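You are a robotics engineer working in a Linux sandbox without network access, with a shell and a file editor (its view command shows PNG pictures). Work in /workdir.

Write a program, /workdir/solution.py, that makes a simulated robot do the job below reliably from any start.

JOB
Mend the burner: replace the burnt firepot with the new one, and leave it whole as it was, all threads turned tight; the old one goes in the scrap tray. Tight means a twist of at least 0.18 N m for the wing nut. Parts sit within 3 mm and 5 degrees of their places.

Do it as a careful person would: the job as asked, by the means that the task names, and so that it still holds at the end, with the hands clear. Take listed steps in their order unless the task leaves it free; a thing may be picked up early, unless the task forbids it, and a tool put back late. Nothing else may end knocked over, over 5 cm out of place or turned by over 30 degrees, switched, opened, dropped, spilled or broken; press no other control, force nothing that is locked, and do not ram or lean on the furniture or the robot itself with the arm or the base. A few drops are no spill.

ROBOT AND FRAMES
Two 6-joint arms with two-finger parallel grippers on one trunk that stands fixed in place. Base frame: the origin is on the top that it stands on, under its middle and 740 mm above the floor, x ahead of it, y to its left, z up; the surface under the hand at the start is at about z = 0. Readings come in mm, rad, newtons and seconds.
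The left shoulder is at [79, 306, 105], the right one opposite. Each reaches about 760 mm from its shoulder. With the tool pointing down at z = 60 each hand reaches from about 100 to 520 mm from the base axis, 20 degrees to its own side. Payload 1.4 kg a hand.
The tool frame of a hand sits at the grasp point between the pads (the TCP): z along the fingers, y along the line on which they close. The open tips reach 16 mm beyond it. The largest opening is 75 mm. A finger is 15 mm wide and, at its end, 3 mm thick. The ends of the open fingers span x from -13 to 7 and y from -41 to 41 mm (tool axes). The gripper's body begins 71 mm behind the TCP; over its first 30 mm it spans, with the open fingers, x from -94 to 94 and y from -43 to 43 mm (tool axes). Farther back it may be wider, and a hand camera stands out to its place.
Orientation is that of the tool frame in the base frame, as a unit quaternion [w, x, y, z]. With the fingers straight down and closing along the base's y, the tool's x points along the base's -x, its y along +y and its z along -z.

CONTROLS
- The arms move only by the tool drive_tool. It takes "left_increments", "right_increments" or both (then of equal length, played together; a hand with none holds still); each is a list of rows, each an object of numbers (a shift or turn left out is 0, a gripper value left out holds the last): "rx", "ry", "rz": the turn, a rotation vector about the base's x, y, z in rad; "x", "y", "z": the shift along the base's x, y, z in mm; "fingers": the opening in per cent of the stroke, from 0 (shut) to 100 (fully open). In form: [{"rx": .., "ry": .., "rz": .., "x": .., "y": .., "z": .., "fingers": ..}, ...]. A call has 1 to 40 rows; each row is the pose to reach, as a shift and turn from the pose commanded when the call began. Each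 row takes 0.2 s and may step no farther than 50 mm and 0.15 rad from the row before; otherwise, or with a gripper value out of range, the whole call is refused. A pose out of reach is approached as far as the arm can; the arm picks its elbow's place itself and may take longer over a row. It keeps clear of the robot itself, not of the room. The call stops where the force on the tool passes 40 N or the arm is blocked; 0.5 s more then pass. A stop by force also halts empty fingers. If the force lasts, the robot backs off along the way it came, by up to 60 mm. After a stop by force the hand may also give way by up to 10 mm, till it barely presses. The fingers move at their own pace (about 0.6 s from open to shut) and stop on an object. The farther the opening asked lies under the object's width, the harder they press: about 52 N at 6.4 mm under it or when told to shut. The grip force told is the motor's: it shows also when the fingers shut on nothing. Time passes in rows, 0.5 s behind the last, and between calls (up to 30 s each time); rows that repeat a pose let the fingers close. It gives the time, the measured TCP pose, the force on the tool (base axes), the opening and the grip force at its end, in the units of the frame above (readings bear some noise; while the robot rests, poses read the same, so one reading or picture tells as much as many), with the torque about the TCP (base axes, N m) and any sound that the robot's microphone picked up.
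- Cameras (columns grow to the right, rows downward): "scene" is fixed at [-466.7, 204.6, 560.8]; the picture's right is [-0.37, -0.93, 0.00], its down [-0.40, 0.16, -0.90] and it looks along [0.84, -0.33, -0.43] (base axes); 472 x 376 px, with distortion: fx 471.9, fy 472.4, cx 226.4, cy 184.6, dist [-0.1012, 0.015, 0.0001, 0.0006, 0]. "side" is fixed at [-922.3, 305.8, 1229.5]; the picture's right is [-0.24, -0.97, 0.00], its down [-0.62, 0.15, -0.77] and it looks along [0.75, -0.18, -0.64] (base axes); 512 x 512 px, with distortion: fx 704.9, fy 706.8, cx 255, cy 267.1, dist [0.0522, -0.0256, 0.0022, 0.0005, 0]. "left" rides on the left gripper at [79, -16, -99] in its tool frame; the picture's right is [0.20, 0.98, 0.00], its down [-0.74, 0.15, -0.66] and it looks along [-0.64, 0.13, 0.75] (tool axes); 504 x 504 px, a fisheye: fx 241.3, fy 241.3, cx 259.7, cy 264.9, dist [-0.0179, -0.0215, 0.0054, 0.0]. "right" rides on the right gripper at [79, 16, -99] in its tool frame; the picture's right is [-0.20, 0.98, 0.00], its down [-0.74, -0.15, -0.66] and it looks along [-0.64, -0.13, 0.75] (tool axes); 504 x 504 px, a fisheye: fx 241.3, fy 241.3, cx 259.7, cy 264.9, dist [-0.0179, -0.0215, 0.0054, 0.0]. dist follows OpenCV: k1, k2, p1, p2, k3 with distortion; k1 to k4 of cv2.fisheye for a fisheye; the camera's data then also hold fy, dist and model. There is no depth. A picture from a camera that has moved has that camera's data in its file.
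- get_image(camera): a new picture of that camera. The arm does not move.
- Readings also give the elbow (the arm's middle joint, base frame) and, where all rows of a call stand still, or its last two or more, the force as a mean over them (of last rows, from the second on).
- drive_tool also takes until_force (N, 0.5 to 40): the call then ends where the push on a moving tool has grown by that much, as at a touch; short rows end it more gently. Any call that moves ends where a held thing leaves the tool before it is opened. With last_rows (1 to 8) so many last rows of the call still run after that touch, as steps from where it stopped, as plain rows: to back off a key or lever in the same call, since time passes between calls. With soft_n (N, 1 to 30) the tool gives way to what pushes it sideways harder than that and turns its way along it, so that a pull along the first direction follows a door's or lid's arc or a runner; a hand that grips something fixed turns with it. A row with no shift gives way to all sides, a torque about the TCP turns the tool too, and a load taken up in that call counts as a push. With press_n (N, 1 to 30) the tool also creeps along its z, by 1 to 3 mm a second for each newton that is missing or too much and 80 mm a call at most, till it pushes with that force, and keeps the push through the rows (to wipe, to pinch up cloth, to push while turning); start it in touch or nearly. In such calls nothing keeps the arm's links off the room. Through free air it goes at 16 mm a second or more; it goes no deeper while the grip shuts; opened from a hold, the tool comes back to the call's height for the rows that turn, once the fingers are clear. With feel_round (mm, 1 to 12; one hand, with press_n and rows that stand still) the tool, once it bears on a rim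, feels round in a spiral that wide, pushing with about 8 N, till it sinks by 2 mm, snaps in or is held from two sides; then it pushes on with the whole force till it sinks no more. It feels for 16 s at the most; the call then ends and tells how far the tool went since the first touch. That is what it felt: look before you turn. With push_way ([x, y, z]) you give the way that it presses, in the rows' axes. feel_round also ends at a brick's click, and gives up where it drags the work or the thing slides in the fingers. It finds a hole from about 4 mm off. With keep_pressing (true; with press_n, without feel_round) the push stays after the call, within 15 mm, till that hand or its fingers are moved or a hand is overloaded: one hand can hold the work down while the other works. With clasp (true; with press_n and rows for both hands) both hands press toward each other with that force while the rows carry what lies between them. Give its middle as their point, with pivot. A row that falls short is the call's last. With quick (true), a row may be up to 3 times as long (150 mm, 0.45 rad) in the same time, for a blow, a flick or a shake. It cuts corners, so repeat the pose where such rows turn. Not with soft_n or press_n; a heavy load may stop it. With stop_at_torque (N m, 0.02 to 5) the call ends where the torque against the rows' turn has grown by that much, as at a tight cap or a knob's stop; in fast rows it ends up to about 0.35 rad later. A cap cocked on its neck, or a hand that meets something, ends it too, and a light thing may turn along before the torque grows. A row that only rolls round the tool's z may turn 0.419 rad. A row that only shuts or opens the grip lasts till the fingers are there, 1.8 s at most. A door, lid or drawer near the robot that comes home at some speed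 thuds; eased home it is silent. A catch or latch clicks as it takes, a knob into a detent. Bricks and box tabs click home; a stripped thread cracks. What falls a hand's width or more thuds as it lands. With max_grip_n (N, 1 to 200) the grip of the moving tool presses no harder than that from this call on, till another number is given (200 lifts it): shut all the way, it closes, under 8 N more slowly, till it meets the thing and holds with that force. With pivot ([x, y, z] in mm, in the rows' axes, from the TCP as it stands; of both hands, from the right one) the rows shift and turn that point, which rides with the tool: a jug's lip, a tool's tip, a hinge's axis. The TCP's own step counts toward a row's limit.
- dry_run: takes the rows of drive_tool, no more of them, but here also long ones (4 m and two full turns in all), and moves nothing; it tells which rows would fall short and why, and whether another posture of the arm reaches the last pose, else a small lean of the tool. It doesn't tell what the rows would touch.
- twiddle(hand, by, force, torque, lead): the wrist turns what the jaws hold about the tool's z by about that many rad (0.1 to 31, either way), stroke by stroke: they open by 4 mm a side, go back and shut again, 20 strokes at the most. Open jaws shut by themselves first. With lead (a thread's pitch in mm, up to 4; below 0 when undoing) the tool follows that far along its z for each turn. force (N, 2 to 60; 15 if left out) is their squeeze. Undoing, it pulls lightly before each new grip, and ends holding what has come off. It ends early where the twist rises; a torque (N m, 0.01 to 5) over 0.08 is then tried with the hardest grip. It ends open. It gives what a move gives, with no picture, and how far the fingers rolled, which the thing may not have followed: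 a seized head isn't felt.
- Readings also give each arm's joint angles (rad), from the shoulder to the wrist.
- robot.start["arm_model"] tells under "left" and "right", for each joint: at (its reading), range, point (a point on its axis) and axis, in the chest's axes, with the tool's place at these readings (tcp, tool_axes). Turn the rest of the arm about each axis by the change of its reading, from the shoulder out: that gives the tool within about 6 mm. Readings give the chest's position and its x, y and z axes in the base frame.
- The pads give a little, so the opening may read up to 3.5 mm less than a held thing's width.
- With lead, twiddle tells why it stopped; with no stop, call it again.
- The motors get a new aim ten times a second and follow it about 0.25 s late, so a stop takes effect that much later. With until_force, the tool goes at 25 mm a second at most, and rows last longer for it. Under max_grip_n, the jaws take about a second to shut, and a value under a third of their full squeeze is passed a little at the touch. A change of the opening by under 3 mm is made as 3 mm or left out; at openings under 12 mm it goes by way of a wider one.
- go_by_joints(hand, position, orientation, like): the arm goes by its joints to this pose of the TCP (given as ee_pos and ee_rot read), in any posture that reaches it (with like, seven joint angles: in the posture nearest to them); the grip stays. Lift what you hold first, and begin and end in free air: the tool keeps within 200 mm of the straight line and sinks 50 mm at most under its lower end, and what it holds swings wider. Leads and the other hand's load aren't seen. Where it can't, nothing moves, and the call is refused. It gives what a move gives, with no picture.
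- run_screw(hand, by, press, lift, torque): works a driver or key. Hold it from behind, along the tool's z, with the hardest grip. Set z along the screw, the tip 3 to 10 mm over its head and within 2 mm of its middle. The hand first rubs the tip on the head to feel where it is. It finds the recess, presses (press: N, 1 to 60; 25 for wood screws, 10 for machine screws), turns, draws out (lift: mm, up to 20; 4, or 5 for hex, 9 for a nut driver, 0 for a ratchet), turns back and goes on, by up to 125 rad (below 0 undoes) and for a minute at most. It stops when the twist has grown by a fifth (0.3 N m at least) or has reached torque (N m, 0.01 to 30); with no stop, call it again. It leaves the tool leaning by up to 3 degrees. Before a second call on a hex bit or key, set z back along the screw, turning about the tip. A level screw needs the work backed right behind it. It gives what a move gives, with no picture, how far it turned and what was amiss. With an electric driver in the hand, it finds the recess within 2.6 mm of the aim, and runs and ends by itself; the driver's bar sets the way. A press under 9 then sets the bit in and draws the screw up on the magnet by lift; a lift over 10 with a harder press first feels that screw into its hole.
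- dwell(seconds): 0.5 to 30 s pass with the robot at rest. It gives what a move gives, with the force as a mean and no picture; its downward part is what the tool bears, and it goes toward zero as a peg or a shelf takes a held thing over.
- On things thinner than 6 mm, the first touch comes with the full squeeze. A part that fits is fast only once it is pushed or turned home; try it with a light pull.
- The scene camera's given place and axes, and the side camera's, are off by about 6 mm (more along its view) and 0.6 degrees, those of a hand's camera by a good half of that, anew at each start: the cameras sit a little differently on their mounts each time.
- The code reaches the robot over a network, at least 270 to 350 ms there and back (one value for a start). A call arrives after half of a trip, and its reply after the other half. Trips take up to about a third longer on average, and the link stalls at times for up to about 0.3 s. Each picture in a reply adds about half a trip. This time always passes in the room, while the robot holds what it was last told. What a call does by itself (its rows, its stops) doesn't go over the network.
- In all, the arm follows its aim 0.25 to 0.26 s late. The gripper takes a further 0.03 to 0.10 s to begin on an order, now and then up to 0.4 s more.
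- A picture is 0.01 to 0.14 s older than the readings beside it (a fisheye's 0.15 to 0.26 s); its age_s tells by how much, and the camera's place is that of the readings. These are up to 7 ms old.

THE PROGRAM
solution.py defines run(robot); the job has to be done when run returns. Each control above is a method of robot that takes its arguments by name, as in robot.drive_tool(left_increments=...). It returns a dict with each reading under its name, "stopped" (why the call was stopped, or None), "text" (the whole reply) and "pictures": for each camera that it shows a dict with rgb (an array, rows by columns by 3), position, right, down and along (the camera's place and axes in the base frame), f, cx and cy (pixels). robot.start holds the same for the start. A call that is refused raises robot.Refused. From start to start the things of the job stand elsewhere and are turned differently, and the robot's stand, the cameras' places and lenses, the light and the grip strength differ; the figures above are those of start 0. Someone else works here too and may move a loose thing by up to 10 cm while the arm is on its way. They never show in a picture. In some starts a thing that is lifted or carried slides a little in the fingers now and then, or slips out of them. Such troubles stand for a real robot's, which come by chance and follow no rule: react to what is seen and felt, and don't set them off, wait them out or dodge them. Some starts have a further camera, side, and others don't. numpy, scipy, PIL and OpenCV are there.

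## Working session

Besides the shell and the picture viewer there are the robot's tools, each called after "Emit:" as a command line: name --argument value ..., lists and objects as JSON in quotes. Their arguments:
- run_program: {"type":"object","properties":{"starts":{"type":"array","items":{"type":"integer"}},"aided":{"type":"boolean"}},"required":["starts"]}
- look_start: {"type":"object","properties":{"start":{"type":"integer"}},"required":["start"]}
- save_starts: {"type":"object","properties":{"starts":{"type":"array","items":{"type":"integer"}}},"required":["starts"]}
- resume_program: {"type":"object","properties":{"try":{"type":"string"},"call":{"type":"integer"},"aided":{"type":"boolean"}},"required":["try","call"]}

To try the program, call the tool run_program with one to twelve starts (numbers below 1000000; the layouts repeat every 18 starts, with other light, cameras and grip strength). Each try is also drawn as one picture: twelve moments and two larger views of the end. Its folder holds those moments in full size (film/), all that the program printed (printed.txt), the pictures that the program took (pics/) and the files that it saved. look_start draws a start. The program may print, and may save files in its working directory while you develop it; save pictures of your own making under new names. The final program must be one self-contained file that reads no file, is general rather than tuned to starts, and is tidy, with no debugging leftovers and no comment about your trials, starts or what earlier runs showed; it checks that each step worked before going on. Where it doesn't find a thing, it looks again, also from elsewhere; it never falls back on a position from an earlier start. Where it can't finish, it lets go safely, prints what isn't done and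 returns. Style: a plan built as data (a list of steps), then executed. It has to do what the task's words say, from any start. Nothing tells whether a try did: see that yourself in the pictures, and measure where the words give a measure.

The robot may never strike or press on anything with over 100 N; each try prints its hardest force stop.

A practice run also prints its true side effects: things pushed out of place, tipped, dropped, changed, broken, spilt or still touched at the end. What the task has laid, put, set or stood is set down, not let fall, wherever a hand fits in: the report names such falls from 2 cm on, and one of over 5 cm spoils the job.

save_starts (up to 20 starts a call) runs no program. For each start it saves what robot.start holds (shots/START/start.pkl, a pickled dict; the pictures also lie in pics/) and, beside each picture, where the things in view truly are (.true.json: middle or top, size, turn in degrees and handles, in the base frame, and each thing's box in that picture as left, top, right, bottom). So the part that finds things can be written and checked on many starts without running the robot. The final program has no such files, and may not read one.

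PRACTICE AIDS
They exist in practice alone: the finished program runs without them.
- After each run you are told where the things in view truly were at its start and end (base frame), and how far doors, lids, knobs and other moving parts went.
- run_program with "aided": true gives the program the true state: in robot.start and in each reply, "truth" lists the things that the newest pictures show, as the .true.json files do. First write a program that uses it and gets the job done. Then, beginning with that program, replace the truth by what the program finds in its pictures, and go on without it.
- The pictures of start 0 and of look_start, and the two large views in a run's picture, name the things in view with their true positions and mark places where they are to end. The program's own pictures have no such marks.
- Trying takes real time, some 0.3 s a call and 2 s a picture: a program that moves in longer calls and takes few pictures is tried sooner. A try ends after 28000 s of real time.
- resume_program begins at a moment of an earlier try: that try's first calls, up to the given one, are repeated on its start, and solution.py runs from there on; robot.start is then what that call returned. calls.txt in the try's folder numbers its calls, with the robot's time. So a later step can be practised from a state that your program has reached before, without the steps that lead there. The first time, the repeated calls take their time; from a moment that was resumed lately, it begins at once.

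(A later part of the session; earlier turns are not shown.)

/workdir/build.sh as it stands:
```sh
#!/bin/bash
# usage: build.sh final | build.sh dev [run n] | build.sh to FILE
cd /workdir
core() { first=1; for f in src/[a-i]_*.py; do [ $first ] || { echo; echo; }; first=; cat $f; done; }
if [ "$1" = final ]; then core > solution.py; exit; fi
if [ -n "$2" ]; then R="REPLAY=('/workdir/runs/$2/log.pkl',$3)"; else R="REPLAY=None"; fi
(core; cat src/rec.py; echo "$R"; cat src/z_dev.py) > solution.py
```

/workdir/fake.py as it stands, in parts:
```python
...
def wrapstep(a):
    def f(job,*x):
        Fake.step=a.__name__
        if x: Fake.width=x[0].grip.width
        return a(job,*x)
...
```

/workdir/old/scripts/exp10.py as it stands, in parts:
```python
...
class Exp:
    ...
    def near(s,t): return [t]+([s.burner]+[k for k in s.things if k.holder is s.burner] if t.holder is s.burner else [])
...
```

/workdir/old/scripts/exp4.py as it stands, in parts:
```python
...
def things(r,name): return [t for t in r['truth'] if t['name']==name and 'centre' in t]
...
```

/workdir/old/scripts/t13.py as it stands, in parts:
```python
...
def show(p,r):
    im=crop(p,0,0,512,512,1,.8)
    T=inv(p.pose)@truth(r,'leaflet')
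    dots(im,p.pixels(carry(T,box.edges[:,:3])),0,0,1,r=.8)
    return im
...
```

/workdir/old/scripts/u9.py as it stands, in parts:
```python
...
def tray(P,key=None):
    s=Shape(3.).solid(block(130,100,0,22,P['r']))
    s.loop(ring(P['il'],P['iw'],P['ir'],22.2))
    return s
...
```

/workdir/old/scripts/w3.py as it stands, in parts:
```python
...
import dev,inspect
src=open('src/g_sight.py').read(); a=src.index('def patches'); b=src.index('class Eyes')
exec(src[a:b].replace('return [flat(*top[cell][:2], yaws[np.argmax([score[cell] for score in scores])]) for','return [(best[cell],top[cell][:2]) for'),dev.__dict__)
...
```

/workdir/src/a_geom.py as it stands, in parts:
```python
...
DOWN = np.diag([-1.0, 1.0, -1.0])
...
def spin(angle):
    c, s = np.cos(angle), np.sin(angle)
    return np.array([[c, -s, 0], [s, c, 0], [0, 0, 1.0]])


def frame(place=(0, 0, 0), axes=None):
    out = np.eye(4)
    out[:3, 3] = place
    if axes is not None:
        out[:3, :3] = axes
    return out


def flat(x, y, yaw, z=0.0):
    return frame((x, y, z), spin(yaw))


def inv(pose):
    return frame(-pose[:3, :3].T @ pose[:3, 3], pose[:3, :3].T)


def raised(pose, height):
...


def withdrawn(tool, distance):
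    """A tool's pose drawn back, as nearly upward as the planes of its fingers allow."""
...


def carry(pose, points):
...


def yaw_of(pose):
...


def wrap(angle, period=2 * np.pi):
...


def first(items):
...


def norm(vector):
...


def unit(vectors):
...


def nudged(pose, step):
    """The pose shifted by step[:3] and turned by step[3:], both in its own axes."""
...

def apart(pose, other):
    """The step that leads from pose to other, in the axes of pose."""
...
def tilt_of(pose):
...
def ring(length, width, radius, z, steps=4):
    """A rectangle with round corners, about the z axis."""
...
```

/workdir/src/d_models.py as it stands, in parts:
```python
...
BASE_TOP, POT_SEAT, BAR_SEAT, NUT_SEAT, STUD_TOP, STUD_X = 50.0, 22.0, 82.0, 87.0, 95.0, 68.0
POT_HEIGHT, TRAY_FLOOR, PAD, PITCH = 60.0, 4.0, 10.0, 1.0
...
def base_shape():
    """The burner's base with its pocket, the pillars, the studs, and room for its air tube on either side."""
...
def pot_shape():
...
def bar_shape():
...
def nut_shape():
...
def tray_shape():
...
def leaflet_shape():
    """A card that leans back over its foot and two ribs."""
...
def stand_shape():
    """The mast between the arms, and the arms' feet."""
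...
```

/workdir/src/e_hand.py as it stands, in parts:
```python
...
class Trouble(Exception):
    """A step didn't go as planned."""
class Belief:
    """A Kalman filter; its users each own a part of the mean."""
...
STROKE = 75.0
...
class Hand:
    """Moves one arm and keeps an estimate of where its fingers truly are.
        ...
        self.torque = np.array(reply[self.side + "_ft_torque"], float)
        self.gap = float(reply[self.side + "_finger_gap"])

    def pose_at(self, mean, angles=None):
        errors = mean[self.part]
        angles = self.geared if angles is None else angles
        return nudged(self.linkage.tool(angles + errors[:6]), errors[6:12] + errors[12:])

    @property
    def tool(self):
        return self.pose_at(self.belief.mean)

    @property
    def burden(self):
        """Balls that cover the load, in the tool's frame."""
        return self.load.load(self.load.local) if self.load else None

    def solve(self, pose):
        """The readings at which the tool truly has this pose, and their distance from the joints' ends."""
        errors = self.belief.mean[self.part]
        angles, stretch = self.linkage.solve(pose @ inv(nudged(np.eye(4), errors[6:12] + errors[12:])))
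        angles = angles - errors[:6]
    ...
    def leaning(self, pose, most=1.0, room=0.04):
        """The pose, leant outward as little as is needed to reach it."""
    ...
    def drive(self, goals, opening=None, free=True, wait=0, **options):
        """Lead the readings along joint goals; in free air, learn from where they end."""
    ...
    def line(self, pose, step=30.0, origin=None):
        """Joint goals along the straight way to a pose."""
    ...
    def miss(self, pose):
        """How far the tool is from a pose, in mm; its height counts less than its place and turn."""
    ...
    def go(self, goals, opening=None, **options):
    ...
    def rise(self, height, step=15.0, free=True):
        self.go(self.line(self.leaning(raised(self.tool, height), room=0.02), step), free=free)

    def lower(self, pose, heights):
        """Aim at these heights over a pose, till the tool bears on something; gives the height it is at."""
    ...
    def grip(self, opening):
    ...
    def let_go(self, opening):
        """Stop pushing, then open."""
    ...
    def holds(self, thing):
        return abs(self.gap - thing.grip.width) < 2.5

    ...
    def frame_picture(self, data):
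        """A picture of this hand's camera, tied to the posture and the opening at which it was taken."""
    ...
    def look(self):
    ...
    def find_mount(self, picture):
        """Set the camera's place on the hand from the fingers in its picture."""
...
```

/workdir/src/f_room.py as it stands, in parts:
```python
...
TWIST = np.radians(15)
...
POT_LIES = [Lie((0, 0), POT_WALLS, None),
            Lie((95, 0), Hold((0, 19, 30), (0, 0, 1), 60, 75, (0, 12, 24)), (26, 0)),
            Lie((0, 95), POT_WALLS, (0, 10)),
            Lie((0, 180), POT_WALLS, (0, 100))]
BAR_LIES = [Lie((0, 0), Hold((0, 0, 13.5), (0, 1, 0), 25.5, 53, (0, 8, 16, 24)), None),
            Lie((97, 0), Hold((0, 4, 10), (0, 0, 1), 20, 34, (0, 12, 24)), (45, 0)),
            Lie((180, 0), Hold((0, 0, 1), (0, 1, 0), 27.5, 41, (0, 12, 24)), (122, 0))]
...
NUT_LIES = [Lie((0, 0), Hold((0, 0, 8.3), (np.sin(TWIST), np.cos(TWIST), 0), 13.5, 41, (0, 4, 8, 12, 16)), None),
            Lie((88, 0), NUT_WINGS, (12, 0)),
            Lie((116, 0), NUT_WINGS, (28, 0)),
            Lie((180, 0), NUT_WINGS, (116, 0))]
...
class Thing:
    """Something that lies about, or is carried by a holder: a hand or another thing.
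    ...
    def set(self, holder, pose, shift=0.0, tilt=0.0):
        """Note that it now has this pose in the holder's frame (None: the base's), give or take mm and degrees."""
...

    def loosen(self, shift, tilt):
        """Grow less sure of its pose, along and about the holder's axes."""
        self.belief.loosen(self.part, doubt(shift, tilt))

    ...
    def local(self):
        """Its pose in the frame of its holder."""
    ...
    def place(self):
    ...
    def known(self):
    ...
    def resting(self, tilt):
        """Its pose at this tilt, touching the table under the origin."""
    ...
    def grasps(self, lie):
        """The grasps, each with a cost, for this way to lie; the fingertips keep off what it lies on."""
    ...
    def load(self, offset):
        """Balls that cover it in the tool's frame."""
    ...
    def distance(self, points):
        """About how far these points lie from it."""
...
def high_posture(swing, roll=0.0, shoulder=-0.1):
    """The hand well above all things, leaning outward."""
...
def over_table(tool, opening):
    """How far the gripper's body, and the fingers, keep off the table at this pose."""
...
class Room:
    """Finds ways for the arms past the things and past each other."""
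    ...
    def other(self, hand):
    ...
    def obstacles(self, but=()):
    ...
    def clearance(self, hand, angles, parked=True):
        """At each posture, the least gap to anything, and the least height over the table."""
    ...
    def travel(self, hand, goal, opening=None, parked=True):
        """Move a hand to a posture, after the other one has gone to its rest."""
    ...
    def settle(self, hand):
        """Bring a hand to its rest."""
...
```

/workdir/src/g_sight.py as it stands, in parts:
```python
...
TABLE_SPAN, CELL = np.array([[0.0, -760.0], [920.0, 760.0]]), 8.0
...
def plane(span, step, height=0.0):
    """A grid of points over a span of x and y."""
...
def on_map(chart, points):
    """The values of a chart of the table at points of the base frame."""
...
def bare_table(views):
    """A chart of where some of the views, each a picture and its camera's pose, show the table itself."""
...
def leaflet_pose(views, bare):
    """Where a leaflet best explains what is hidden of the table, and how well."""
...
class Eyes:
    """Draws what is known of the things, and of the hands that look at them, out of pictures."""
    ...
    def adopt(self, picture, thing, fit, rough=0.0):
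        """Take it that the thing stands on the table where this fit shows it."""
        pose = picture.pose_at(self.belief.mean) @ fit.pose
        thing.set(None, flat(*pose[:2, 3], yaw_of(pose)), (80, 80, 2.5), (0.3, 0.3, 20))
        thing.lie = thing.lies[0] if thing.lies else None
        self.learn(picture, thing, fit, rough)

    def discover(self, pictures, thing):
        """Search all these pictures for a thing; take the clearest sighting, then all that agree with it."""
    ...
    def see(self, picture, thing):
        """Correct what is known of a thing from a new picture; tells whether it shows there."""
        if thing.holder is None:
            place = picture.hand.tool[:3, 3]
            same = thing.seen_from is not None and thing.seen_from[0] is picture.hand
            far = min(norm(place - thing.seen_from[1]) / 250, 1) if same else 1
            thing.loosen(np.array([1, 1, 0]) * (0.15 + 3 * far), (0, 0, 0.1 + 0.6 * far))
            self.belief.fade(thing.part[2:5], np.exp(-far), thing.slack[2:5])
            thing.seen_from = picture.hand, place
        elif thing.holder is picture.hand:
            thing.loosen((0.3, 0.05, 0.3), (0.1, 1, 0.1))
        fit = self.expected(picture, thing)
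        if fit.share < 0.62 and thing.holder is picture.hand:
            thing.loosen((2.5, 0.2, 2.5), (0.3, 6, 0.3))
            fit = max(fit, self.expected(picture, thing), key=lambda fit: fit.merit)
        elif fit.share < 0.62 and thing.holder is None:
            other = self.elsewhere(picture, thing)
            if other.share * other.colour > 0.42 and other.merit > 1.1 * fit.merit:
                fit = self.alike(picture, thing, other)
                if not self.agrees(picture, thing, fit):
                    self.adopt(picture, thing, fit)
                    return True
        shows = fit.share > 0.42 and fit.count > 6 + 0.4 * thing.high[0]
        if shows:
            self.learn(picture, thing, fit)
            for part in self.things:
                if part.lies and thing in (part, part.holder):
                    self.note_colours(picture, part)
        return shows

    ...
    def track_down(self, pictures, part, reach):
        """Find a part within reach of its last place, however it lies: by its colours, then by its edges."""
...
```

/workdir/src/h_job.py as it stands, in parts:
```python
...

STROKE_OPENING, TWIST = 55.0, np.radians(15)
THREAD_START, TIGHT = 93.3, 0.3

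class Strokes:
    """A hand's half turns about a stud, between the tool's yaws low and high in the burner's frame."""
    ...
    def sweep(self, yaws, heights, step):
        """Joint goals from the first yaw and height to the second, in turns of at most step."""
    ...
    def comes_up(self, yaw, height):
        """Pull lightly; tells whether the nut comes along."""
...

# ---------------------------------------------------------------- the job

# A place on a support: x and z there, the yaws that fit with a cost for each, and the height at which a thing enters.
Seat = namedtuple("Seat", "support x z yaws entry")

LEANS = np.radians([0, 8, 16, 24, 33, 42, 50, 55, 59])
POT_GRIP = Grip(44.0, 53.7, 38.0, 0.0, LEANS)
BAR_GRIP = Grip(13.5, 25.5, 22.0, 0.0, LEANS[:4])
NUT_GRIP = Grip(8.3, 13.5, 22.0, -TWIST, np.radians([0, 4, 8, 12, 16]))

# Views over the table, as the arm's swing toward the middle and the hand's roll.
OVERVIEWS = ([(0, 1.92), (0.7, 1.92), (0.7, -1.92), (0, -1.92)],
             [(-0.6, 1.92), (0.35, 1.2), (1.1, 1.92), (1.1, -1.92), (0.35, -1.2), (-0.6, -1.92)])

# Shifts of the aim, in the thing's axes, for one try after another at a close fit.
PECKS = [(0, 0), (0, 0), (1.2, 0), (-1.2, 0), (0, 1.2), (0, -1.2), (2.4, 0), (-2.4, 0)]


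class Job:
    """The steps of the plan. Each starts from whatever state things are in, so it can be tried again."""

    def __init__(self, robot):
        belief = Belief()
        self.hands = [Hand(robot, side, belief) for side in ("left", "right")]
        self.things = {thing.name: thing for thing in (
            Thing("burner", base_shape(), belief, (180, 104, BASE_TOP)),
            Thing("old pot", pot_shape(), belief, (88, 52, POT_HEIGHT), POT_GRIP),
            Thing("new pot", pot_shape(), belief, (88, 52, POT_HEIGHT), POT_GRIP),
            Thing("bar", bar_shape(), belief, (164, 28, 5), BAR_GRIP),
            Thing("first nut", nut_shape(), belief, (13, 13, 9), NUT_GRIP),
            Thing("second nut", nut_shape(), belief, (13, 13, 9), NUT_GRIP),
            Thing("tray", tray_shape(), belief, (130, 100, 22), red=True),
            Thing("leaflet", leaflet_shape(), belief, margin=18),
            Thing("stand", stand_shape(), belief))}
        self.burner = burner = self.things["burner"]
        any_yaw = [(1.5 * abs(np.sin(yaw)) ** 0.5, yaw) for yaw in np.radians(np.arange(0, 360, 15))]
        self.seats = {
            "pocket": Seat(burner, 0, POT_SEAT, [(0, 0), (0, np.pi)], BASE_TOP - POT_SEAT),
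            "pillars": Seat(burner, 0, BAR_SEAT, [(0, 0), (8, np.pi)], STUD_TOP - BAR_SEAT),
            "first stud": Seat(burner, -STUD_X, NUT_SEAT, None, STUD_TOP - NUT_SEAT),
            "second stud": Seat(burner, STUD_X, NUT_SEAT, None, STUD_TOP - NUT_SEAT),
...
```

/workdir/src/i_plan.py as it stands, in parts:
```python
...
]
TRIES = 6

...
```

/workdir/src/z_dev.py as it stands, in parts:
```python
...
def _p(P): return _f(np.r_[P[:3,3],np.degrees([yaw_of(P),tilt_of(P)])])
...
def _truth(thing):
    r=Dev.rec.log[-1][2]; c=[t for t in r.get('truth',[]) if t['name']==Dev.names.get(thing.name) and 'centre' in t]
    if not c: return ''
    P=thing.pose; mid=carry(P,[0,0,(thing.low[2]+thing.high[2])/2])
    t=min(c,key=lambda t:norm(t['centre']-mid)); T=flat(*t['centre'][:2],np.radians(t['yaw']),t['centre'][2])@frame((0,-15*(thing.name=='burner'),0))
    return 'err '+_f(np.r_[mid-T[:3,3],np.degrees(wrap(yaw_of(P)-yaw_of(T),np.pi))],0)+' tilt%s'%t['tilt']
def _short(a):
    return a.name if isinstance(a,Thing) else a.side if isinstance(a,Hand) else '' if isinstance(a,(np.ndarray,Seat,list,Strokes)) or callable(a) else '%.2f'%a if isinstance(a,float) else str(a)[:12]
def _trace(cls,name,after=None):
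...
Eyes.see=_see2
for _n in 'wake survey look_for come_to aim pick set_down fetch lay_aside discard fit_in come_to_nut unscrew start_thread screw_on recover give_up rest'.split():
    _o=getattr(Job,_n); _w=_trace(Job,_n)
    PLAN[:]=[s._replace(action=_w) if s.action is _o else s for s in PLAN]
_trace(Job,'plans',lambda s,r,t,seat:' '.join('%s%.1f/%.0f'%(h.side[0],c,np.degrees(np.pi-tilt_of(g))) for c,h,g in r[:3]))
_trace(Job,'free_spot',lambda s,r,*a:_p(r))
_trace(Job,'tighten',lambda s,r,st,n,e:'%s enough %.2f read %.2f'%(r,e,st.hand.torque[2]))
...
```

```bash
cd /workdir && python3 - <<'E'
import re
def sub(path, old, new, count=1):
    s=open(path).read(); assert s.count(old)>=1,(path,old); open(path,'w').write(s.replace(old,new,count))
sub('src/e_hand.py','thing.grip.width','thing.lie.hold.width')
sub('src/e_hand.py','''        self.go(self.line(self.leaning(raised(self.tool, height), room=0.02), step), free=free)
''','''        pose = (raised if self.load else withdrawn)(self.tool, height)
        self.go(self.line(self.leaning(pose, room=0.02), step), free=free)
''')
sub('src/f_room.py','''    def loosen(self, shift, tilt):
        """Grow less''','''    def lose(self):
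        """Keep its pose only as the last one known."""
        self.set(None, self.pose)
        self.found = False

    def loosen(self, shift, tilt):
        """Grow less''')
sub('src/f_room.py','''    @property
    def grasp(self):''','''    @property
    def standing(self):
        return not self.lies or self.lie is self.lies[0]

    @property
    def grasp(self):''')
sub('src/g_sight.py','''        elif fit.share < 0.62 and thing.holder is None:''','''        elif fit.share < 0.62 and thing.holder is None and tilt_of(thing.pose) < 0.1:''')
sub('src/g_sight.py','''        thing.lie = thing.lies[0] if thing.lies else None
''','')
s=open('src/h_job.py').read()
head=s[:s.index('# ---------------------------------------------------------------- the job')]
head=head.replace('STROKE_OPENING, TWIST = 55.0, np.radians(15)\nTHREAD_START, TIGHT = 93.3, 0.3','STROKE_OPENING, THREAD_START, TIGHT = 55.0, 93.3, 0.3')
body='''# ---------------------------------------------------------------- the job

# A place on a support: x and z there, the poses that fit with a cost for each, and the height at which a thing enters.
Seat = namedtuple("Seat", "support x z poses entry")

# A hand and a grasp with which something can be done, and what that costs.
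Way = namedtuple("Way", "cost hand grasp")

# Views over the table, as the arm's swing toward the middle and the hand's roll.
OVERVIEWS = ([(0, 1.92), (0.7, 1.92), (0.7, -1.92), (0, -1.92)],
             [(-0.6, 1.92), (0.35, 1.2), (1.1, 1.92), (1.1, -1.92), (0.35, -1.2), (-0.6, -1.92)])

# Shifts of the aim, in the thing's axes, for one try after another at a close fit.
PECKS = [(0, 0), (0, 0), (1.2, 0), (-1.2, 0), (0, 1.2), (0, -1.2), (2.4, 0), (-2.4, 0)]


def tray_poses():
    """Poses of a pot in the tray, each with a cost: in its middle, or else toward an end or a side."""
    foot, poses = ring(80, 44, 4, 0), []
    for yaw in np.radians(np.arange(0, 360, 15)):
        play = np.array([62, 47]) - 9 - (foot @ spin(yaw).T).max(0)[:2]
        for shift in np.array(list(itertools.product((0, -1, 1), repeat=2))) * play:
            if not shift.any() or play.min() > -3:
                poses.append((1.5 * abs(np.sin(yaw)) ** 0.5 + 10 * shift.any(), flat(*shift, yaw, TRAY_FLOOR)))
    return sorted(poses, key=first)


class Job:
    """The steps of the plan. Each starts from whatever state things are in, so it can be tried again."""

    def __init__(self, robot):
        belief = Belief()
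        self.hands = [Hand(robot, side, belief) for side in ("left", "right")]
        self.things = {thing.name: thing for thing in (
            Thing("burner", base_shape(), belief, (180, 104, BASE_TOP)),
            Thing("old pot", pot_shape(), belief, (88, 52, POT_HEIGHT), POT_LIES, 38),
            Thing("new pot", pot_shape(), belief, (88, 52, POT_HEIGHT), POT_LIES, 38),
            Thing("bar", bar_shape(), belief, (164, 28, 5), BAR_LIES, 22),
            Thing("first nut", nut_shape(), belief, (13, 13, 9), NUT_LIES, 22),
            Thing("second nut", nut_shape(), belief, (13, 13, 9), NUT_LIES, 22),
            Thing("tray", tray_shape(), belief, (130, 100, 22), red=True),
            Thing("leaflet", leaflet_shape(), belief, margin=18),
            Thing("stand", stand_shape(), belief))}
        self.burner = burner = self.things["burner"]
        self.seats = {
            "pocket": Seat(burner, 0, POT_SEAT, [(0, flat(0, 0, yaw, POT_SEAT)) for yaw in (0, np.pi)], BASE_TOP - POT_SEAT),
            "pillars": Seat(burner, 0, BAR_SEAT, [(3 * yaw, flat(0, 0, yaw, BAR_SEAT)) for yaw in (0, np.pi)],
                            STUD_TOP - BAR_SEAT),
            "first stud": Seat(burner, -STUD_X, NUT_SEAT, None, STUD_TOP - NUT_SEAT),
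            "second stud": Seat(burner, STUD_X, NUT_SEAT, None, STUD_TOP - NUT_SEAT),
            "tray": Seat(self.things["tray"], 0, TRAY_FLOOR, tray_poses(), None)}
        for name, seat in (("old pot", "pocket"), ("bar", "pillars"), ("first nut", "first stud"),
                           ("second nut", "second stud")):
            self.things[name].set(burner, flat(self.seats[seat].x, 0, 0, self.seats[seat].z))
        self.things["stand"].set(None, np.eye(4))
        self.room = Room(self.hands, list(self.things.values()))
        self.eyes = Eyes(belief, list(self.things.values()))
        self.random = np.random.default_rng(0)
        self.free_table = None
        self.busy = None

    # -- looking

    def wake(self):
        """Draw the hands back from the things, and lift them."""
        for hand in self.hands:
            hand.find_mount(hand.frame_picture(hand.robot.start["pictures"][hand.side]))
            foot = hand.linkage.foot[:3, 3]
            away = 120 * unit((foot - hand.tool[:3, 3]) * [1, 1, 0]) + [0, 28 * np.sign(foot[1]), 30]
            hand.go(hand.line(frame(away) @ hand.tool))
        self.rest()

    def rest(self):
        for hand in self.hands:
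            self.room.settle(hand)

    def overview(self, views):
        pictures = []
        for hand, (swing, roll) in itertools.product(self.hands, views):
            self.room.travel(hand, high_posture(-swing * np.sign(hand.linkage.foot[1, 3]), roll))
            pictures.append(hand.look())
        return pictures

    def survey(self):
        """Find burner, tray, new pot and leaflet, and chart the free table."""
        pictures, wanted = [], [self.things[name] for name in ("burner", "tray", "new pot")]
        for views in OVERVIEWS:
            pictures += self.overview(views)
            wanted = [thing for thing in wanted if not self.eyes.discover(pictures, thing)]
            if not wanted:
                break
        else:
            raise Trouble("I can't find the " + " and the ".join(thing.name for thing in wanted))
        views = [(picture, picture.pose_at(self.eyes.belief.mean)) for picture in pictures]
        bare = bare_table(views)
        self.free_table = CELL * cv2.distanceTransform(np.pad(bare > 0.5, 1).astype(np.uint8), cv2.DIST_L2, 5)[1:-1, 1:-1]
        pose, score = leaflet_pose(views, bare)
        if score > 0.45:
            self.things["leaflet"].set(None, pose)

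    def watch(self, hand, *things):
        """Take a picture, and learn from it about these things and the hand's load; tells whether they all show."""
        if hand.load and not hand.holds(hand.load):
            raise Trouble("the %s has left the fingers" % hand.load.name)
        picture = hand.look()
        if hand.load:
            self.eyes.see(picture, hand.load)
        return all([self.eyes.see(picture, thing) for thing in things])

    def viewpoints(self, hands, place, height):
        """Up to three postures of one of the hands, from which it sees a place from different sides."""
        def postures(hand):
            bearing = np.arctan2(*(place - hand.linkage.foot[:3, 3])[1::-1])
            for roll in np.array([1.7, 0, -1.7]) + self.random.uniform(-0.2, 0.2, 3):
                for more, back in ((0, 0), (30, 0), (30, 60), (70, 0), (70, 130), (120, 220)):
                    pose = frame(place + spin(bearing) @ [-back, 0, height + more], spin(bearing + roll) @ DOWN)
                    posture, room = hand.solve(hand.leaning(pose))
                    if room > 0.03 and self.room.clearance(hand, posture)[0] > 25:
                        yield posture, 5 - (more + back) / 100 - abs(np.pi - tilt_of(hand.linkage.tool(posture)))
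                        break

        views = {hand: list(postures(hand)) for hand in hands}
        hand = max(hands, key=lambda hand: sum(worth for _, worth in views[hand]) + (hand is self.busy))
        return [(hand, posture) for posture, _ in views[hand]]

    def pictures_of(self, place, height):
        """Pictures of a place from several sides, with the tool this high over it."""
        pictures = []
        for self.busy, posture in self.viewpoints(self.hands, place, height):
            self.room.travel(self.busy, posture, STROKE)
            pictures.append(self.busy.look())
        return pictures

    def search(self, part):
        """Find a part that has fallen or isn't where it was, and see how it lies."""
        last = part.pose
        pictures = self.pictures_of(part.place * [1, 1, 0], 185)
        for reach in (200, 420):
            if self.eyes.track_down(pictures, part, reach):
                if self.eyes.track_down(self.pictures_of(part.place, 45 + part.rise), part, 50):
                    return
            part.set(None, last)
            part.lose()
            pictures += self.overview(OVERVIEWS[0]) if reach < 400 else []
        raise Trouble("I can't find the " + part.name)

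    def look_for(self, hand, thing):
        """Look from several sides round the last place of a thing that wasn't there."""
        for looker in [hand] + [other for other in self.hands if other is not hand and not hand.load]:
            for _, posture in self.viewpoints([looker], thing.place * [1, 1, 0], 185):
                self.room.travel(looker, posture)
                if self.watch(looker, thing):
                    return
        raise Trouble("I can't find the " + thing.name)

    def check(self, hand, thing):
        """See that a thing is in sight; else look for it, or note that it must be searched for."""
        if not self.watch(hand, thing):
            if thing.lies:
                thing.lose()
            else:
                self.recover()
                self.look_for(hand, thing)
            raise Trouble("the %s wasn't in sight" % thing.name)

    def come_to(self, hand, goal, thing, height, opening=None):
        """Bring a hand this far over goal(), a tool pose that goes with the thing, and see that the thing is there."""
        planned, self.busy = goal(), hand
        self.room.travel(hand, hand.solve(hand.leaning(raised(planned, height)))[0], opening)
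        self.check(hand, thing)
        if norm(goal()[:3, 3] - planned[:3, 3]) > 25 or hand.solve(goal())[1] < 0.005:
            raise Trouble("the %s isn't where it was" % thing.name)

    def aim(self, hand, goal, thing, within, looks=3, free=True):
        """Move to goal(), a tool pose that goes with the thing, and trim by pictures till it is this near."""
        for _ in range(looks):
            planned = goal()
            hand.reach(planned, within, free=free)
            self.check(hand, thing)
            if norm(goal()[:3, 3] - planned[:3, 3]) > 15:
                raise Trouble("the %s isn't where it was" % thing.name)
            if hand.miss(goal()) < 1.2 * within:
                return
        hand.reach(goal(), within, free=free)

    # -- choosing hands, grasps and places

    def effort(self, hand, thing, grasp, pose, support=None, held=False):
        """How awkward it is to take or leave a thing at this pose."""
        tool = pose @ grasp.pose
        return self.room.effort(hand, [tool, withdrawn(tool, thing.rise)], grasp.hold.opening, thing, support,
                                thing.load(inv(grasp.pose)) if held else None)

    def way_in(self, hand, thing, grasp, seat):
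        """The least effort with which this grasp serves a seat, and the pose or the strokes that go with it."""
        best = np.inf, None
        if seat.poses:
            for cost, pose in seat.poses:
                if cost < best[0]:
                    cost += self.effort(hand, thing, grasp, seat.support.pose @ pose, seat.support, True)
                    best = min(best, (cost, pose), key=first)
            return best
        outward = carry(seat.support.pose, [seat.x, 0, 0]) - hand.linkage.foot[:3, 3]
        low = np.arctan2(outward[1], outward[0]) - yaw_of(seat.support.pose) - np.pi / 2
        for shift in (0, -0.2, 0.2, -0.35, 0.35):
            if abs(shift) < best[0]:
                strokes = Strokes(hand, seat, grasp.pose, low + shift)
                poses = [strokes.pose(strokes.low + yaw, z) for yaw in np.linspace(0, np.pi, 9) for z in (seat.z, seat.z + 17)]
                cost = abs(shift) + self.room.effort(hand, poses, STROKE_OPENING, thing, seat.support)
                best = min(best, (cost, strokes), key=first)
        return best

    def ways(self, thing, lie, price=lambda hand, grasp: 0):
        """The ways to hold a thing that lies so, cheapest first, where price tells what comes on top."""
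        ways = [Way(cost + (hand is not self.busy) + price(hand, grasp), hand, grasp)
                for hand in self.hands for cost, grasp in thing.grasps(lie)]
        ways = sorted((way for way in ways if way.cost < np.inf), key=first)
        if not ways:
            raise Trouble("no hand reaches the place of the " + thing.name)
        return ways

    def ways_to(self, thing, seat):
        return self.ways(thing, thing.lies[0], lambda hand, grasp: self.way_in(hand, thing, grasp, seat)[0])

    def ways_to_tip(self, thing):
        """The ways to hold a lying thing with which it can be let go a step nearer to standing."""
        def price(_, grasp):
            body, fingers = over_table(thing.resting(thing.lie.release) @ grasp.pose, grasp.hold.opening)
            return (max(22 - body, 0) / 9) ** 2 if body > 0 and fingers > -1 else np.inf

        return self.ways(thing, thing.lie, price)

    def best_pick(self, thing, ways, pose, support=None, bound=np.inf):
        """Of these ways, the one in which a thing at this pose is taken best."""
        best = Way(bound, None, None)
        for cost, hand, grasp in ways:
            if cost < best.cost:
                best = min(best, Way(cost + self.effort(hand, thing, grasp, pose, support), hand, grasp), key=first)
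        return best

    def free_spot(self, thing, tilt, onward=None):
        """A pose on the free table at which a held thing can be left at this tilt, and then be taken in an onward way."""
        hand, grasp, rest = thing.holder, thing.grasp, thing.resting(tilt)
        if min(over_table(rest @ grasp.pose, grasp.hold.opening)) < -6:
            return None
        size = np.ptp(carry(rest, thing.corners), axis=0)[:2]
        spots = plane([(120, -600), (620, 600)], 25).reshape(-1, 3)
        spots = spots[on_map(self.free_table, spots) > 30 + size.min() / 2]
        poses = np.array([flat(x, y, yaw) for x, y, _ in spots for yaw in np.arange(0, 2 * np.pi, np.pi / 6)])
        cover = plane([-size / 2, size / 2], size.min() / 2, 10).reshape(-1, 3)
        points = np.einsum("nij,kj->nki", poses[:, :3, :3], cover) + poses[:, None, :3, 3]
        gaps = [other.distance(points) for other in self.room.obstacles() if other.holder is None]
        gaps = np.min(gaps + [on_map(self.free_table, points) + 15], 0).min(1)
        costs = np.linalg.norm(poses[:, :3, 3] - hand.tool[:3, 3], axis=1) / 200 + (np.maximum(100 - gaps, 0) / 35) ** 2
        best, least = None, np.inf
        for i in np.flatnonzero(gaps > 35)[np.argsort(costs[gaps > 35])]:
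            if costs[i] + (onward[0].cost if onward else 0) > least:
                break
            cost = costs[i] + self.effort(hand, thing, grasp, poses[i] @ rest, held=True)
            if onward and cost < least:
                way = self.best_pick(thing, onward, poses[i] @ rest, bound=least - cost)
                cost += way.cost if way.hand else np.inf
            if cost < least:
                best, least = poses[i] @ rest, cost
        return best

    # -- taking and leaving

    def pick(self, thing, way):
        def goal():
            return thing.pose @ way.grasp.pose

        hand, hold, mark = way.hand, way.grasp.hold, thing.holder or thing
        self.come_to(hand, goal, mark, thing.rise + 35, hold.opening)
        self.aim(hand, lambda: withdrawn(goal(), thing.rise), mark, 1.8, looks=2)
        self.aim(hand, goal, mark, 1.1, looks=2, free=over_table(goal(), hold.opening)[1] > 6)
        hand.grip(hold.width + 7)
        hand.grip(0)
        if not hand.holds(thing):
            thing.lose()
            raise Trouble("the fingers missed the " + thing.name)
        self.taken(hand, thing, nudged(way.grasp.pose, apart(goal(), hand.tool) * [1, 0, 1, 0, 1, 0]))
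        hand.rise(thing.rise, 8, free=False)
        self.watch(hand)
        hand.rise(25)

    def taken(self, hand, thing, grasp):
        thing.set(hand, inv(grasp), (1.0, 0.3, 1.0), (0.5, 1.5, 8 if thing.lie is NUT_LIES[0] else 0.5))
        hand.load = thing

    def leave(self, thing, place, support, spread):
        """Open, note where the thing now lies, with the tilt that it has at this place, and rise clear of it."""
        hand = thing.holder
        hand.let_go(thing.lie.hold.opening)
        pose = frame(thing.pose[:3, 3], spin(yaw_of(thing.pose @ inv(place))) @ place[:3, :3])
        thing.set(support, inv(support.pose) @ pose if support else pose, *spread)
        hand.rise(thing.rise + 10, 12)

    def set_down(self, thing, place, support=None):
        """Leave a held thing at place() on the table or in the tray, by touch."""
        def goal():
            return place() @ inv(thing.local)

        hand = self.busy = thing.holder
        if support:
            self.come_to(hand, goal, support, 55)
            self.aim(hand, lambda: raised(goal(), 28), support, 1.5)
        else:
            self.room.travel(hand, hand.solve(hand.leaning(raised(goal(), 50)))[0])
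            self.watch(hand)
        hand.reach(raised(goal(), 14), 2)
        height = hand.lower(goal(), np.arange(4, -21, -4))
        if abs(height) > 13 or not hand.holds(thing):
            raise Trouble("the %s didn't come to stand" % thing.name)
        self.leave(thing, place(), support, ((2, 2, 1.5), (0.3, 0.3, 4)))
        if not self.watch(hand, *filter(None, (support, thing))):
            thing.lose()
        hand.rise(25)

    def park(self, thing, onward=None):
        """Leave a held thing on the free table, lying as it did, where it can be taken in one of the onward ways."""
        spot = self.free_spot(thing, thing.lie.tilt, onward)
        if spot is None:
            raise Trouble("there is no free spot for the " + thing.name)
        self.set_down(thing, lambda: spot)

    def take(self, thing, ways):
        """Pick a thing up in one of these ways; where none suits the place it lies at, move it instead."""
        direct = self.best_pick(thing, ways, thing.pose, thing.holder)
        easy = self.best_pick(thing, self.ways(thing, thing.lie), thing.pose, thing.holder)
        if not easy.hand:
            thing.lose()
            raise Trouble("no hand reaches the " + thing.name)
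        if direct.cost < easy.cost + ways[0].cost + 7:
            self.pick(thing, direct)
        else:
            self.pick(thing, easy)
            self.park(thing, ways)

    def tip(self, thing):
        """Let a held thing go at the tilt from which it rolls on toward standing."""
        spot = self.free_spot(thing, thing.lie.release)
        if spot is None:
            self.park(thing, self.ways_to_tip(thing))
        else:
            self.set_down(thing, lambda: spot)
            thing.lose()

    def stand_up(self, thing):
        """See to it that a part which may have fallen is found, and the right way up."""
        for _ in range(16):
            if not thing.known:
                self.search(thing)
            elif thing.standing:
                return
            elif thing.held:
                self.tip(thing)
            else:
                self.take(thing, self.ways_to_tip(thing))
        raise Trouble("the %s won't stand" % thing.name)

    def fetch(self, thing, seat):
        """Get a thing into a hand that can bring it to the seat; gives the pose or the strokes that go with the grasp."""
        for _ in range(5):
            self.stand_up(thing)
            if not thing.held:
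                self.take(thing, self.ways_to(thing, seat))
            if thing.held:
                effort, way = self.way_in(thing.holder, thing, thing.grasp, seat)
                if effort < np.inf:
                    return way
                self.park(thing, self.ways_to(thing, seat))
        raise Trouble("I can't get a good hold of the " + thing.name)

    def lay_aside(self, thing, seat):
        """Stand a thing on the table, clear of the burner, where it can be taken for the seat."""
        for _ in range(4):
            self.stand_up(thing)
            points = carry(thing.pose, thing.points)
            if not thing.held:
                if thing.pose[2, 3] < 8 and min(other.distance(points).min() for other in self.room.obstacles([thing])) > 25:
                    return
                self.take(thing, self.ways_to(thing, seat))
            if thing.held:
                self.park(thing, self.ways_to(thing, seat))
        raise Trouble("the %s doesn't come to lie clear" % thing.name)

    def discard(self, thing, seat):
        """Stand a thing in the tray."""
        pose = self.fetch(thing, seat)
        self.set_down(thing, lambda: seat.support.pose @ pose, seat.support)
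        if not thing.known or norm(apart(pose, thing.local)[:3]) > 12:
            raise Trouble("the %s doesn't stand well in the %s" % (thing.name, seat.support.name))

    def off_seat(self, thing, seat):
        return inv(seat.support.pose @ flat(seat.x, 0, 0, seat.z)) @ thing.pose

    def seated(self, thing, seat):
        off = self.off_seat(thing, seat)
        return norm(off[:2, 3]) < 3 and abs(off[2, 3]) < 3.5 and tilt_of(off) < np.radians(3.5)

    def fit_in(self, thing, seat):
        """Put the pot into its pocket, or the bar over its studs."""
        def goal(shift=(0, 0), height=0.0):
            return seat.support.pose @ pose @ frame((*shift, height)) @ inv(thing.local)

        pose = self.fetch(thing, seat)
        hand = thing.holder
        self.come_to(hand, goal, seat.support, seat.entry + 50)
        self.aim(hand, lambda: goal(height=seat.entry + 16), seat.support, 1.5, looks=1)
        for shift in PECKS:
            self.aim(hand, lambda: goal(shift, seat.entry + 4), seat.support, 0.7, looks=4)
            hand.lower(goal(shift), np.r_[np.arange(seat.entry - 5, 0, -7), -2, -6])
            thing.loosen((1, 0, 1), (0, 3, 0))
            self.watch(hand, seat.support)
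            if self.seated(thing, seat):
                break
            hand.go(hand.line(raised(hand.tool, goal(height=seat.entry + 6)[2, 3] - hand.tool[2, 3]), 6), free=False)
        else:
            raise Trouble("the %s won't go in" % thing.name)
        self.leave(thing, seat.support.pose @ pose, seat.support, ((1, 1, 2), (1, 2, 1)))
        if not self.watch(hand, seat.support, thing) or not self.seated(thing, seat):
            thing.lose()
            raise Trouble("the %s doesn't sit in its place" % thing.name)
        thing.set(seat.support, flat(*thing.local[:2, 3], yaw_of(thing.local), seat.z))
        hand.rise(25)

    # -- the nuts

    def set_nut(self, nut, seat, yaw, height):
        nut.set(seat.support, flat(seat.x, 0, yaw, np.clip(height, seat.z, THREAD_START)))

    def on_stud(self, nut, seat):
        """Whether a nut is on this stud; one that is lost is searched for first."""
        if not nut.known:
            self.search(nut)
            off = self.off_seat(nut, seat)
            if norm(off[:2, 3]) < 7 and tilt_of(off) < 0.3 and off[2, 3] > -6:
                self.set_nut(nut, seat, yaw_of(off), seat.z + off[2, 3])
        return nut.holder is seat.support

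    def come_to_nut(self, nut, seat, twist):
        """Bring open fingers round a nut on its stud, twisted so against its wings; gives the strokes and their yaw."""
        height = nut.local[2, 3]
        _, hand, grasp = self.ways_to(nut, seat)[0]
        strokes = self.way_in(hand, nut, grasp, seat)[1]
        self.come_to(hand, lambda: strokes.pose(strokes.low + np.pi / 2, height), seat.support, 65, STROKE_OPENING)
        grasp = next((way.grasp for way in self.ways_to(nut, seat) if way.hand is hand), grasp)
        strokes = self.way_in(hand, nut, grasp, seat)[1] or strokes
        for end in (strokes.high, strokes.low):
            self.come_to(hand, lambda: strokes.pose(end, height), seat.support, 45)
        nut.loosen((0.3, 0.3, 1.0), (0, 0, 50))
        self.check(hand, nut)
        self.set_nut(nut, seat, yaw_of(nut.local), nut.local[2, 3])
        height = nut.local[2, 3]
        yaw = strokes.low + (yaw_of(nut.local) + twist - strokes.low) % np.pi
        self.come_to(hand, lambda: strokes.pose(yaw, height), seat.support, 35)
        self.aim(hand, lambda: strokes.pose(yaw, height + 14), seat.support, 1.5, looks=1)
        return strokes, yaw

    def unscrew(self, nut, seat):
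        """Turn a nut off its stud by half turns, and lift it."""
        if not self.on_stud(nut, seat):
            return
        strokes, yaw = self.come_to_nut(nut, seat, TWIST)
        hand = strokes.hand
        for count in range(20):
            height = nut.local[2, 3]
            if count % 3 == 1:
                self.aim(hand, lambda: strokes.pose(yaw, height), seat.support, 1.3, looks=1, free=False)
            hand.reach(strokes.pose(yaw, height), 1.4, 10, tries=2, free=False)
            risen = height + PITCH * (strokes.high - yaw) / (2 * np.pi)
            turning = strokes.sweep((yaw, strokes.high), (height, risen), 0.1 if count < 2 else 0.3)
            hand.go(turning, 0, free=False, wait=1, quick=True)
            if not hand.holds(nut):
                raise Trouble("the fingers missed the " + nut.name)
            self.set_nut(nut, seat, strokes.high - TWIST, risen)
            if risen > THREAD_START - 1.5 and strokes.comes_up(strokes.high, risen):
                self.taken(hand, nut, flat(0, 0, TWIST) @ strokes.grasp)
                hand.rise(12, 5, free=False)
                self.watch(hand, seat.support)
                hand.rise(20)
                return
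            yaw = strokes.low
            strokes.swing((strokes.high, yaw), nut.local[2, 3])
        raise Trouble("the %s doesn't come off" % nut.name)

    def start_thread(self, nut, seat):
        """Set a nut on its stud and give it half a turn, till it holds against a pull; gives the strokes."""
        def goal(shift=(0, 0), height=STUD_TOP):
            strokes.take(frame((*shift, 0)) @ inv(nut.local))
            return strokes.pose(strokes.high, height)

        strokes = self.fetch(nut, seat)
        hand, ends, pressed = strokes.hand, (strokes.high, strokes.low), THREAD_START - 4.5
        self.come_to(hand, goal, seat.support, 35)
        for shift in PECKS:
            self.aim(hand, lambda: goal(height=STUD_TOP + 9), seat.support, 1.3, looks=1)
            self.aim(hand, lambda: goal(shift, STUD_TOP + 2.8), seat.support, 0.6, looks=4)
            hand.go(hand.line(goal(shift, pressed), 3), free=False)
            goal()
            hand.go(strokes.sweep(ends, (pressed, pressed), 0.14), free=False)
            if not hand.holds(nut):
                raise Trouble("the %s has left the fingers" % nut.name)
            if not strokes.comes_up(strokes.low, THREAD_START - 1):
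                hand.load = None
                self.set_nut(nut, seat, strokes.low + TWIST, THREAD_START - PITCH / 2)
                return strokes
            hand.go(strokes.sweep(ends[::-1], (STUD_TOP + 9,) * 2, 0.14))
            nut.loosen((1, 0, 1), (0, 3, 0))
        self.recover()
        self.park(nut, self.ways_to(nut, seat))
        raise Trouble("the %s doesn't take the thread" % nut.name)

    def screw_on(self, nut, seat):
        """Run a nut down its stud by half turns, and turn it tight."""
        if self.on_stud(nut, seat) and nut.local[2, 3] > THREAD_START - 1.5:
            self.unscrew(nut, seat)
        if nut.holder is seat.support:
            strokes, yaw = self.come_to_nut(nut, seat, -TWIST)
        else:
            strokes = self.start_thread(nut, seat)
            strokes.swing((strokes.low, strokes.high), nut.local[2, 3])
            yaw = strokes.high
        hand, friction = strokes.hand, [0.08]
        for count in range(20):
            height = nut.local[2, 3]
            if count % 3 == 0:
                self.aim(hand, lambda: strokes.pose(yaw, height), seat.support, 1.3, looks=1, free=False)
            hand.reach(strokes.pose(yaw, height), 1.4, 10, tries=2, free=False)
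            sunk = max(height - PITCH * (yaw - strokes.low) / (2 * np.pi), seat.z)
            step, limit = (0.3, 0.3) if sunk > seat.z + 1.2 else (0.085, 0.17)
            stopped = hand.drive(strokes.sweep((yaw, strokes.low), (height, sunk), step), 0, free=False, wait=1,
                                 quick=True, stop_at_torque=limit)
            if not hand.holds(nut):
                raise Trouble("the fingers missed the " + nut.name)
            self.set_nut(nut, seat, strokes.low + TWIST, sunk)
            if not stopped:
                friction.append(hand.torque[2])
            elif self.tighten(strokes, nut, np.median(friction) + TIGHT):
                break
            yaw = strokes.high
            strokes.swing((strokes.low, yaw), sunk)
        else:
            raise Trouble("the %s doesn't get tight" % nut.name)
        hand.let_go(STROKE_OPENING)
        hand.rise(30, 10)
        nut.loosen((0.3, 0.3, 2.5), (0, 0, 20))
        if not self.watch(hand, seat.support, nut) or not self.seated(nut, seat):
            raise Trouble("the %s isn't down on the bar" % nut.name)
        hand.rise(25)

    def tighten(self, strokes, nut, enough):
        """Turn on by small steps till the twist reads enough; False where the stroke ends first."""
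        hand, height = strokes.hand, nut.local[2, 3]
        off = yaw_of(inv(strokes.seat.support.pose) @ hand.tool @ inv(strokes.grasp)) - strokes.low
        twists = [hand.torque[2]]
        for yaw in np.arange(strokes.low + wrap(off - np.pi / 2) + np.pi / 2, strokes.low, -0.045)[1:]:
            hand.drive([hand.solve(strokes.pose(yaw, height))[0]], free=False)
            twists.append(hand.torque[2])
            if np.mean(twists[-2:]) > enough or twists[-1] > enough + 0.12:
                self.set_nut(nut, strokes.seat, yaw + TWIST, height)
                return True
        return False

    # -- when something goes wrong

    def recover(self):
        """Bring the busy hand into free air, with its load if it still has it."""
        hand = self.busy
        if hand is None:
            return
        if hand.load:
            hand.grip(0)
            if not hand.holds(hand.load):
                hand.load.lose()
                hand.load = None
        if not hand.load:
            hand.let_go(min(max(hand.gap + 20, STROKE_OPENING), STROKE))
        if self.room.clearance(hand, hand.angles)[0] < 25:
            hand.rise(45, 10, free=False)

    def give_up(self):
        """Stand down what a hand still holds, and lift the hands."""
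        for hand in self.hands:
            if hand.load:
                self.park(hand.load)
        self.rest()
'''
open('src/h_job.py','w').write(head+body)
sub('src/i_plan.py','TRIES = 6','TRIES = 10')
# dev
sub('src/z_dev.py',"'wake survey look_for come_to aim pick set_down fetch lay_aside discard fit_in come_to_nut unscrew start_thread screw_on recover give_up rest'","'wake survey search look_for come_to aim pick set_down park take tip fetch lay_aside discard fit_in come_to_nut unscrew start_thread screw_on recover give_up rest'")
sub('src/z_dev.py',"_trace(Job,'plans',lambda s,r,t,seat:' '.join('%s%.1f/%.0f'%(h.side[0],c,np.degrees(np.pi-tilt_of(g))) for c,h,g in r[:3]))","_trace(Job,'ways',lambda s,r,t,*a:' '.join('%s%.1f/%.0f'%(h.side[0],c,np.degrees(np.pi-tilt_of(g.pose))) for c,h,g in r[:3]))\n_trace(Eyes,'track_down',lambda s,r,p,t,reach:'%s %s reach %d %s lie %s %s'%(t.name,r,reach,_p(t.pose),t.lie.tilt,_truth(t)))")
sub('src/z_dev.py',"lambda s,r,*a:_p(r))","lambda s,r,*a:None if r is None else _p(r))")
sub('src/z_dev.py',"isinstance(a,(np.ndarray,Seat,list,Strokes))","isinstance(a,(np.ndarray,Seat,list,Strokes,Way))")
sub('src/z_dev.py',"mid=carry(P,[0,0,(thing.low[2]+thing.high[2])/2])","mid=thing.place")
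sub('fake.py',"x[0].grip.width","x[0].lie.hold.width")
E
export OMP_NUM_THREADS=1 OPENBLAS_NUM_THREADS=1; ./build.sh dev && (timeout 550 python3 fake.py 0 1 2 3 4 5 6 7 8 > /tmp/f1.txt 2>&1 & timeout 550 python3 fake.py 9 10 11 12 13 14 15 16 > /tmp/f2.txt 2>&1; wait; cat /tmp/f1.txt /tmp/f2.txt | cut -c1-260)
```

```text
0 The burner is mended.
  cpu 15 t 673 calls 309 leaf {'wake': 3} ['l0', 'l0', 'l0', 'r8', 'r8', 'l0', 'l0', 'l0']
1 The burner is mended.
  cpu 11 t 651 calls 307 leaf {} ['l0', 'l8', 'l0', 'l42', 'l0', 'l0', 'l0', 'l8']
2 The burner is mended.
  cpu 19 t 672 calls 323 leaf {'wake': 20} ['r0', 'r0', 'r0', 'r0', 'r55', 'r0', 'r0', 'r0', 'r0']
3 The burner is mended.
  cpu 11 t 658 calls 308 leaf {'wake': 2} ['l0', 'r0', 'r0', 'r0', 'r0', 'r0', 'r4', 'r0']
4 The burner is mended.
  cpu 15 t 654 calls 310 leaf {'wake': 15, 'discard': 27, 'fit_in': 28} ['l0', 'l0', 'l0', 'l55', 'l0', 'l0', 'l0', 'l0']
5 The burner is mended.
  cpu 10 t 638 calls 300 leaf {'wake': 11} ['r0', 'r4', 'r0', 'r0', 'r0', 'r0', 'r0', 'r4']
6 The burner is mended.
  cpu 11 t 650 calls 308 leaf {'wake': -6} ['r0', 'r0', 'r0', 'r42', 'r16', 'r0', 'r0', 'r0']
7 The burner is mended.
  cpu 13 t 659 calls 304 leaf {'wake': 26} ['l0', 'l0', 'l0', 'r16', 'r8', 'l0', 'l0', 'l0']
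8 The burner is mended.
  cpu 13 t 655 calls 310 leaf {'wake': 8, 'fit_in': 27} ['l0', 'r0', 'r0', 'r24', 'l8', 'r0', 'l0', 'r0']
9 The burner is mended.
  cpu 16 t 646 calls 306 leaf {} ['r0', 'r0', 'r0', 'r0', 'r8', 'r0', 'r0', 'r0']
10 The burner is mended.
  cpu 19 t 652 calls 307 leaf {} ['l0', 'l0', 'l0', 'l42', 'l0', 'l0', 'l0', 'l0']
11 The burner is mended.
  cpu 13 t 665 calls 310 leaf {'wake': 18, 'discard': 29} ['l0', 'l0', 'l0', 'l42', 'r8', 'l0', 'l0', 'l0']
12 The burner is mended.
  cpu 12 t 641 calls 303 leaf {} ['r0', 'r0', 'r0', 'r24', 'r0', 'r0', 'r0', 'r0']
13 The burner is mended.
  cpu 11 t 675 calls 310 leaf {} ['l0', 'l4', 'l0', 'r42', 'r0', 'l0', 'l0', 'r0']
14 The burner is mended.
  cpu 13 t 651 calls 306 leaf {'wake': 19} ['l0', 'r0', 'r0', 'r8', 'r0', 'r0', 'l0', 'r0']
15 The burner is mended.
  cpu 19 t 664 calls 306 leaf {'wake': 0} ['l0', 'l0', 'l0', 'r0', 'r0', 'l0', 'l0', 'l0']
16 The burner is mended.
  cpu 11 t 637 calls 304 leaf {} ['r0', 'r0', 'r0', 'r0', 'r0', 'r0', 'r0', 'r0']
```

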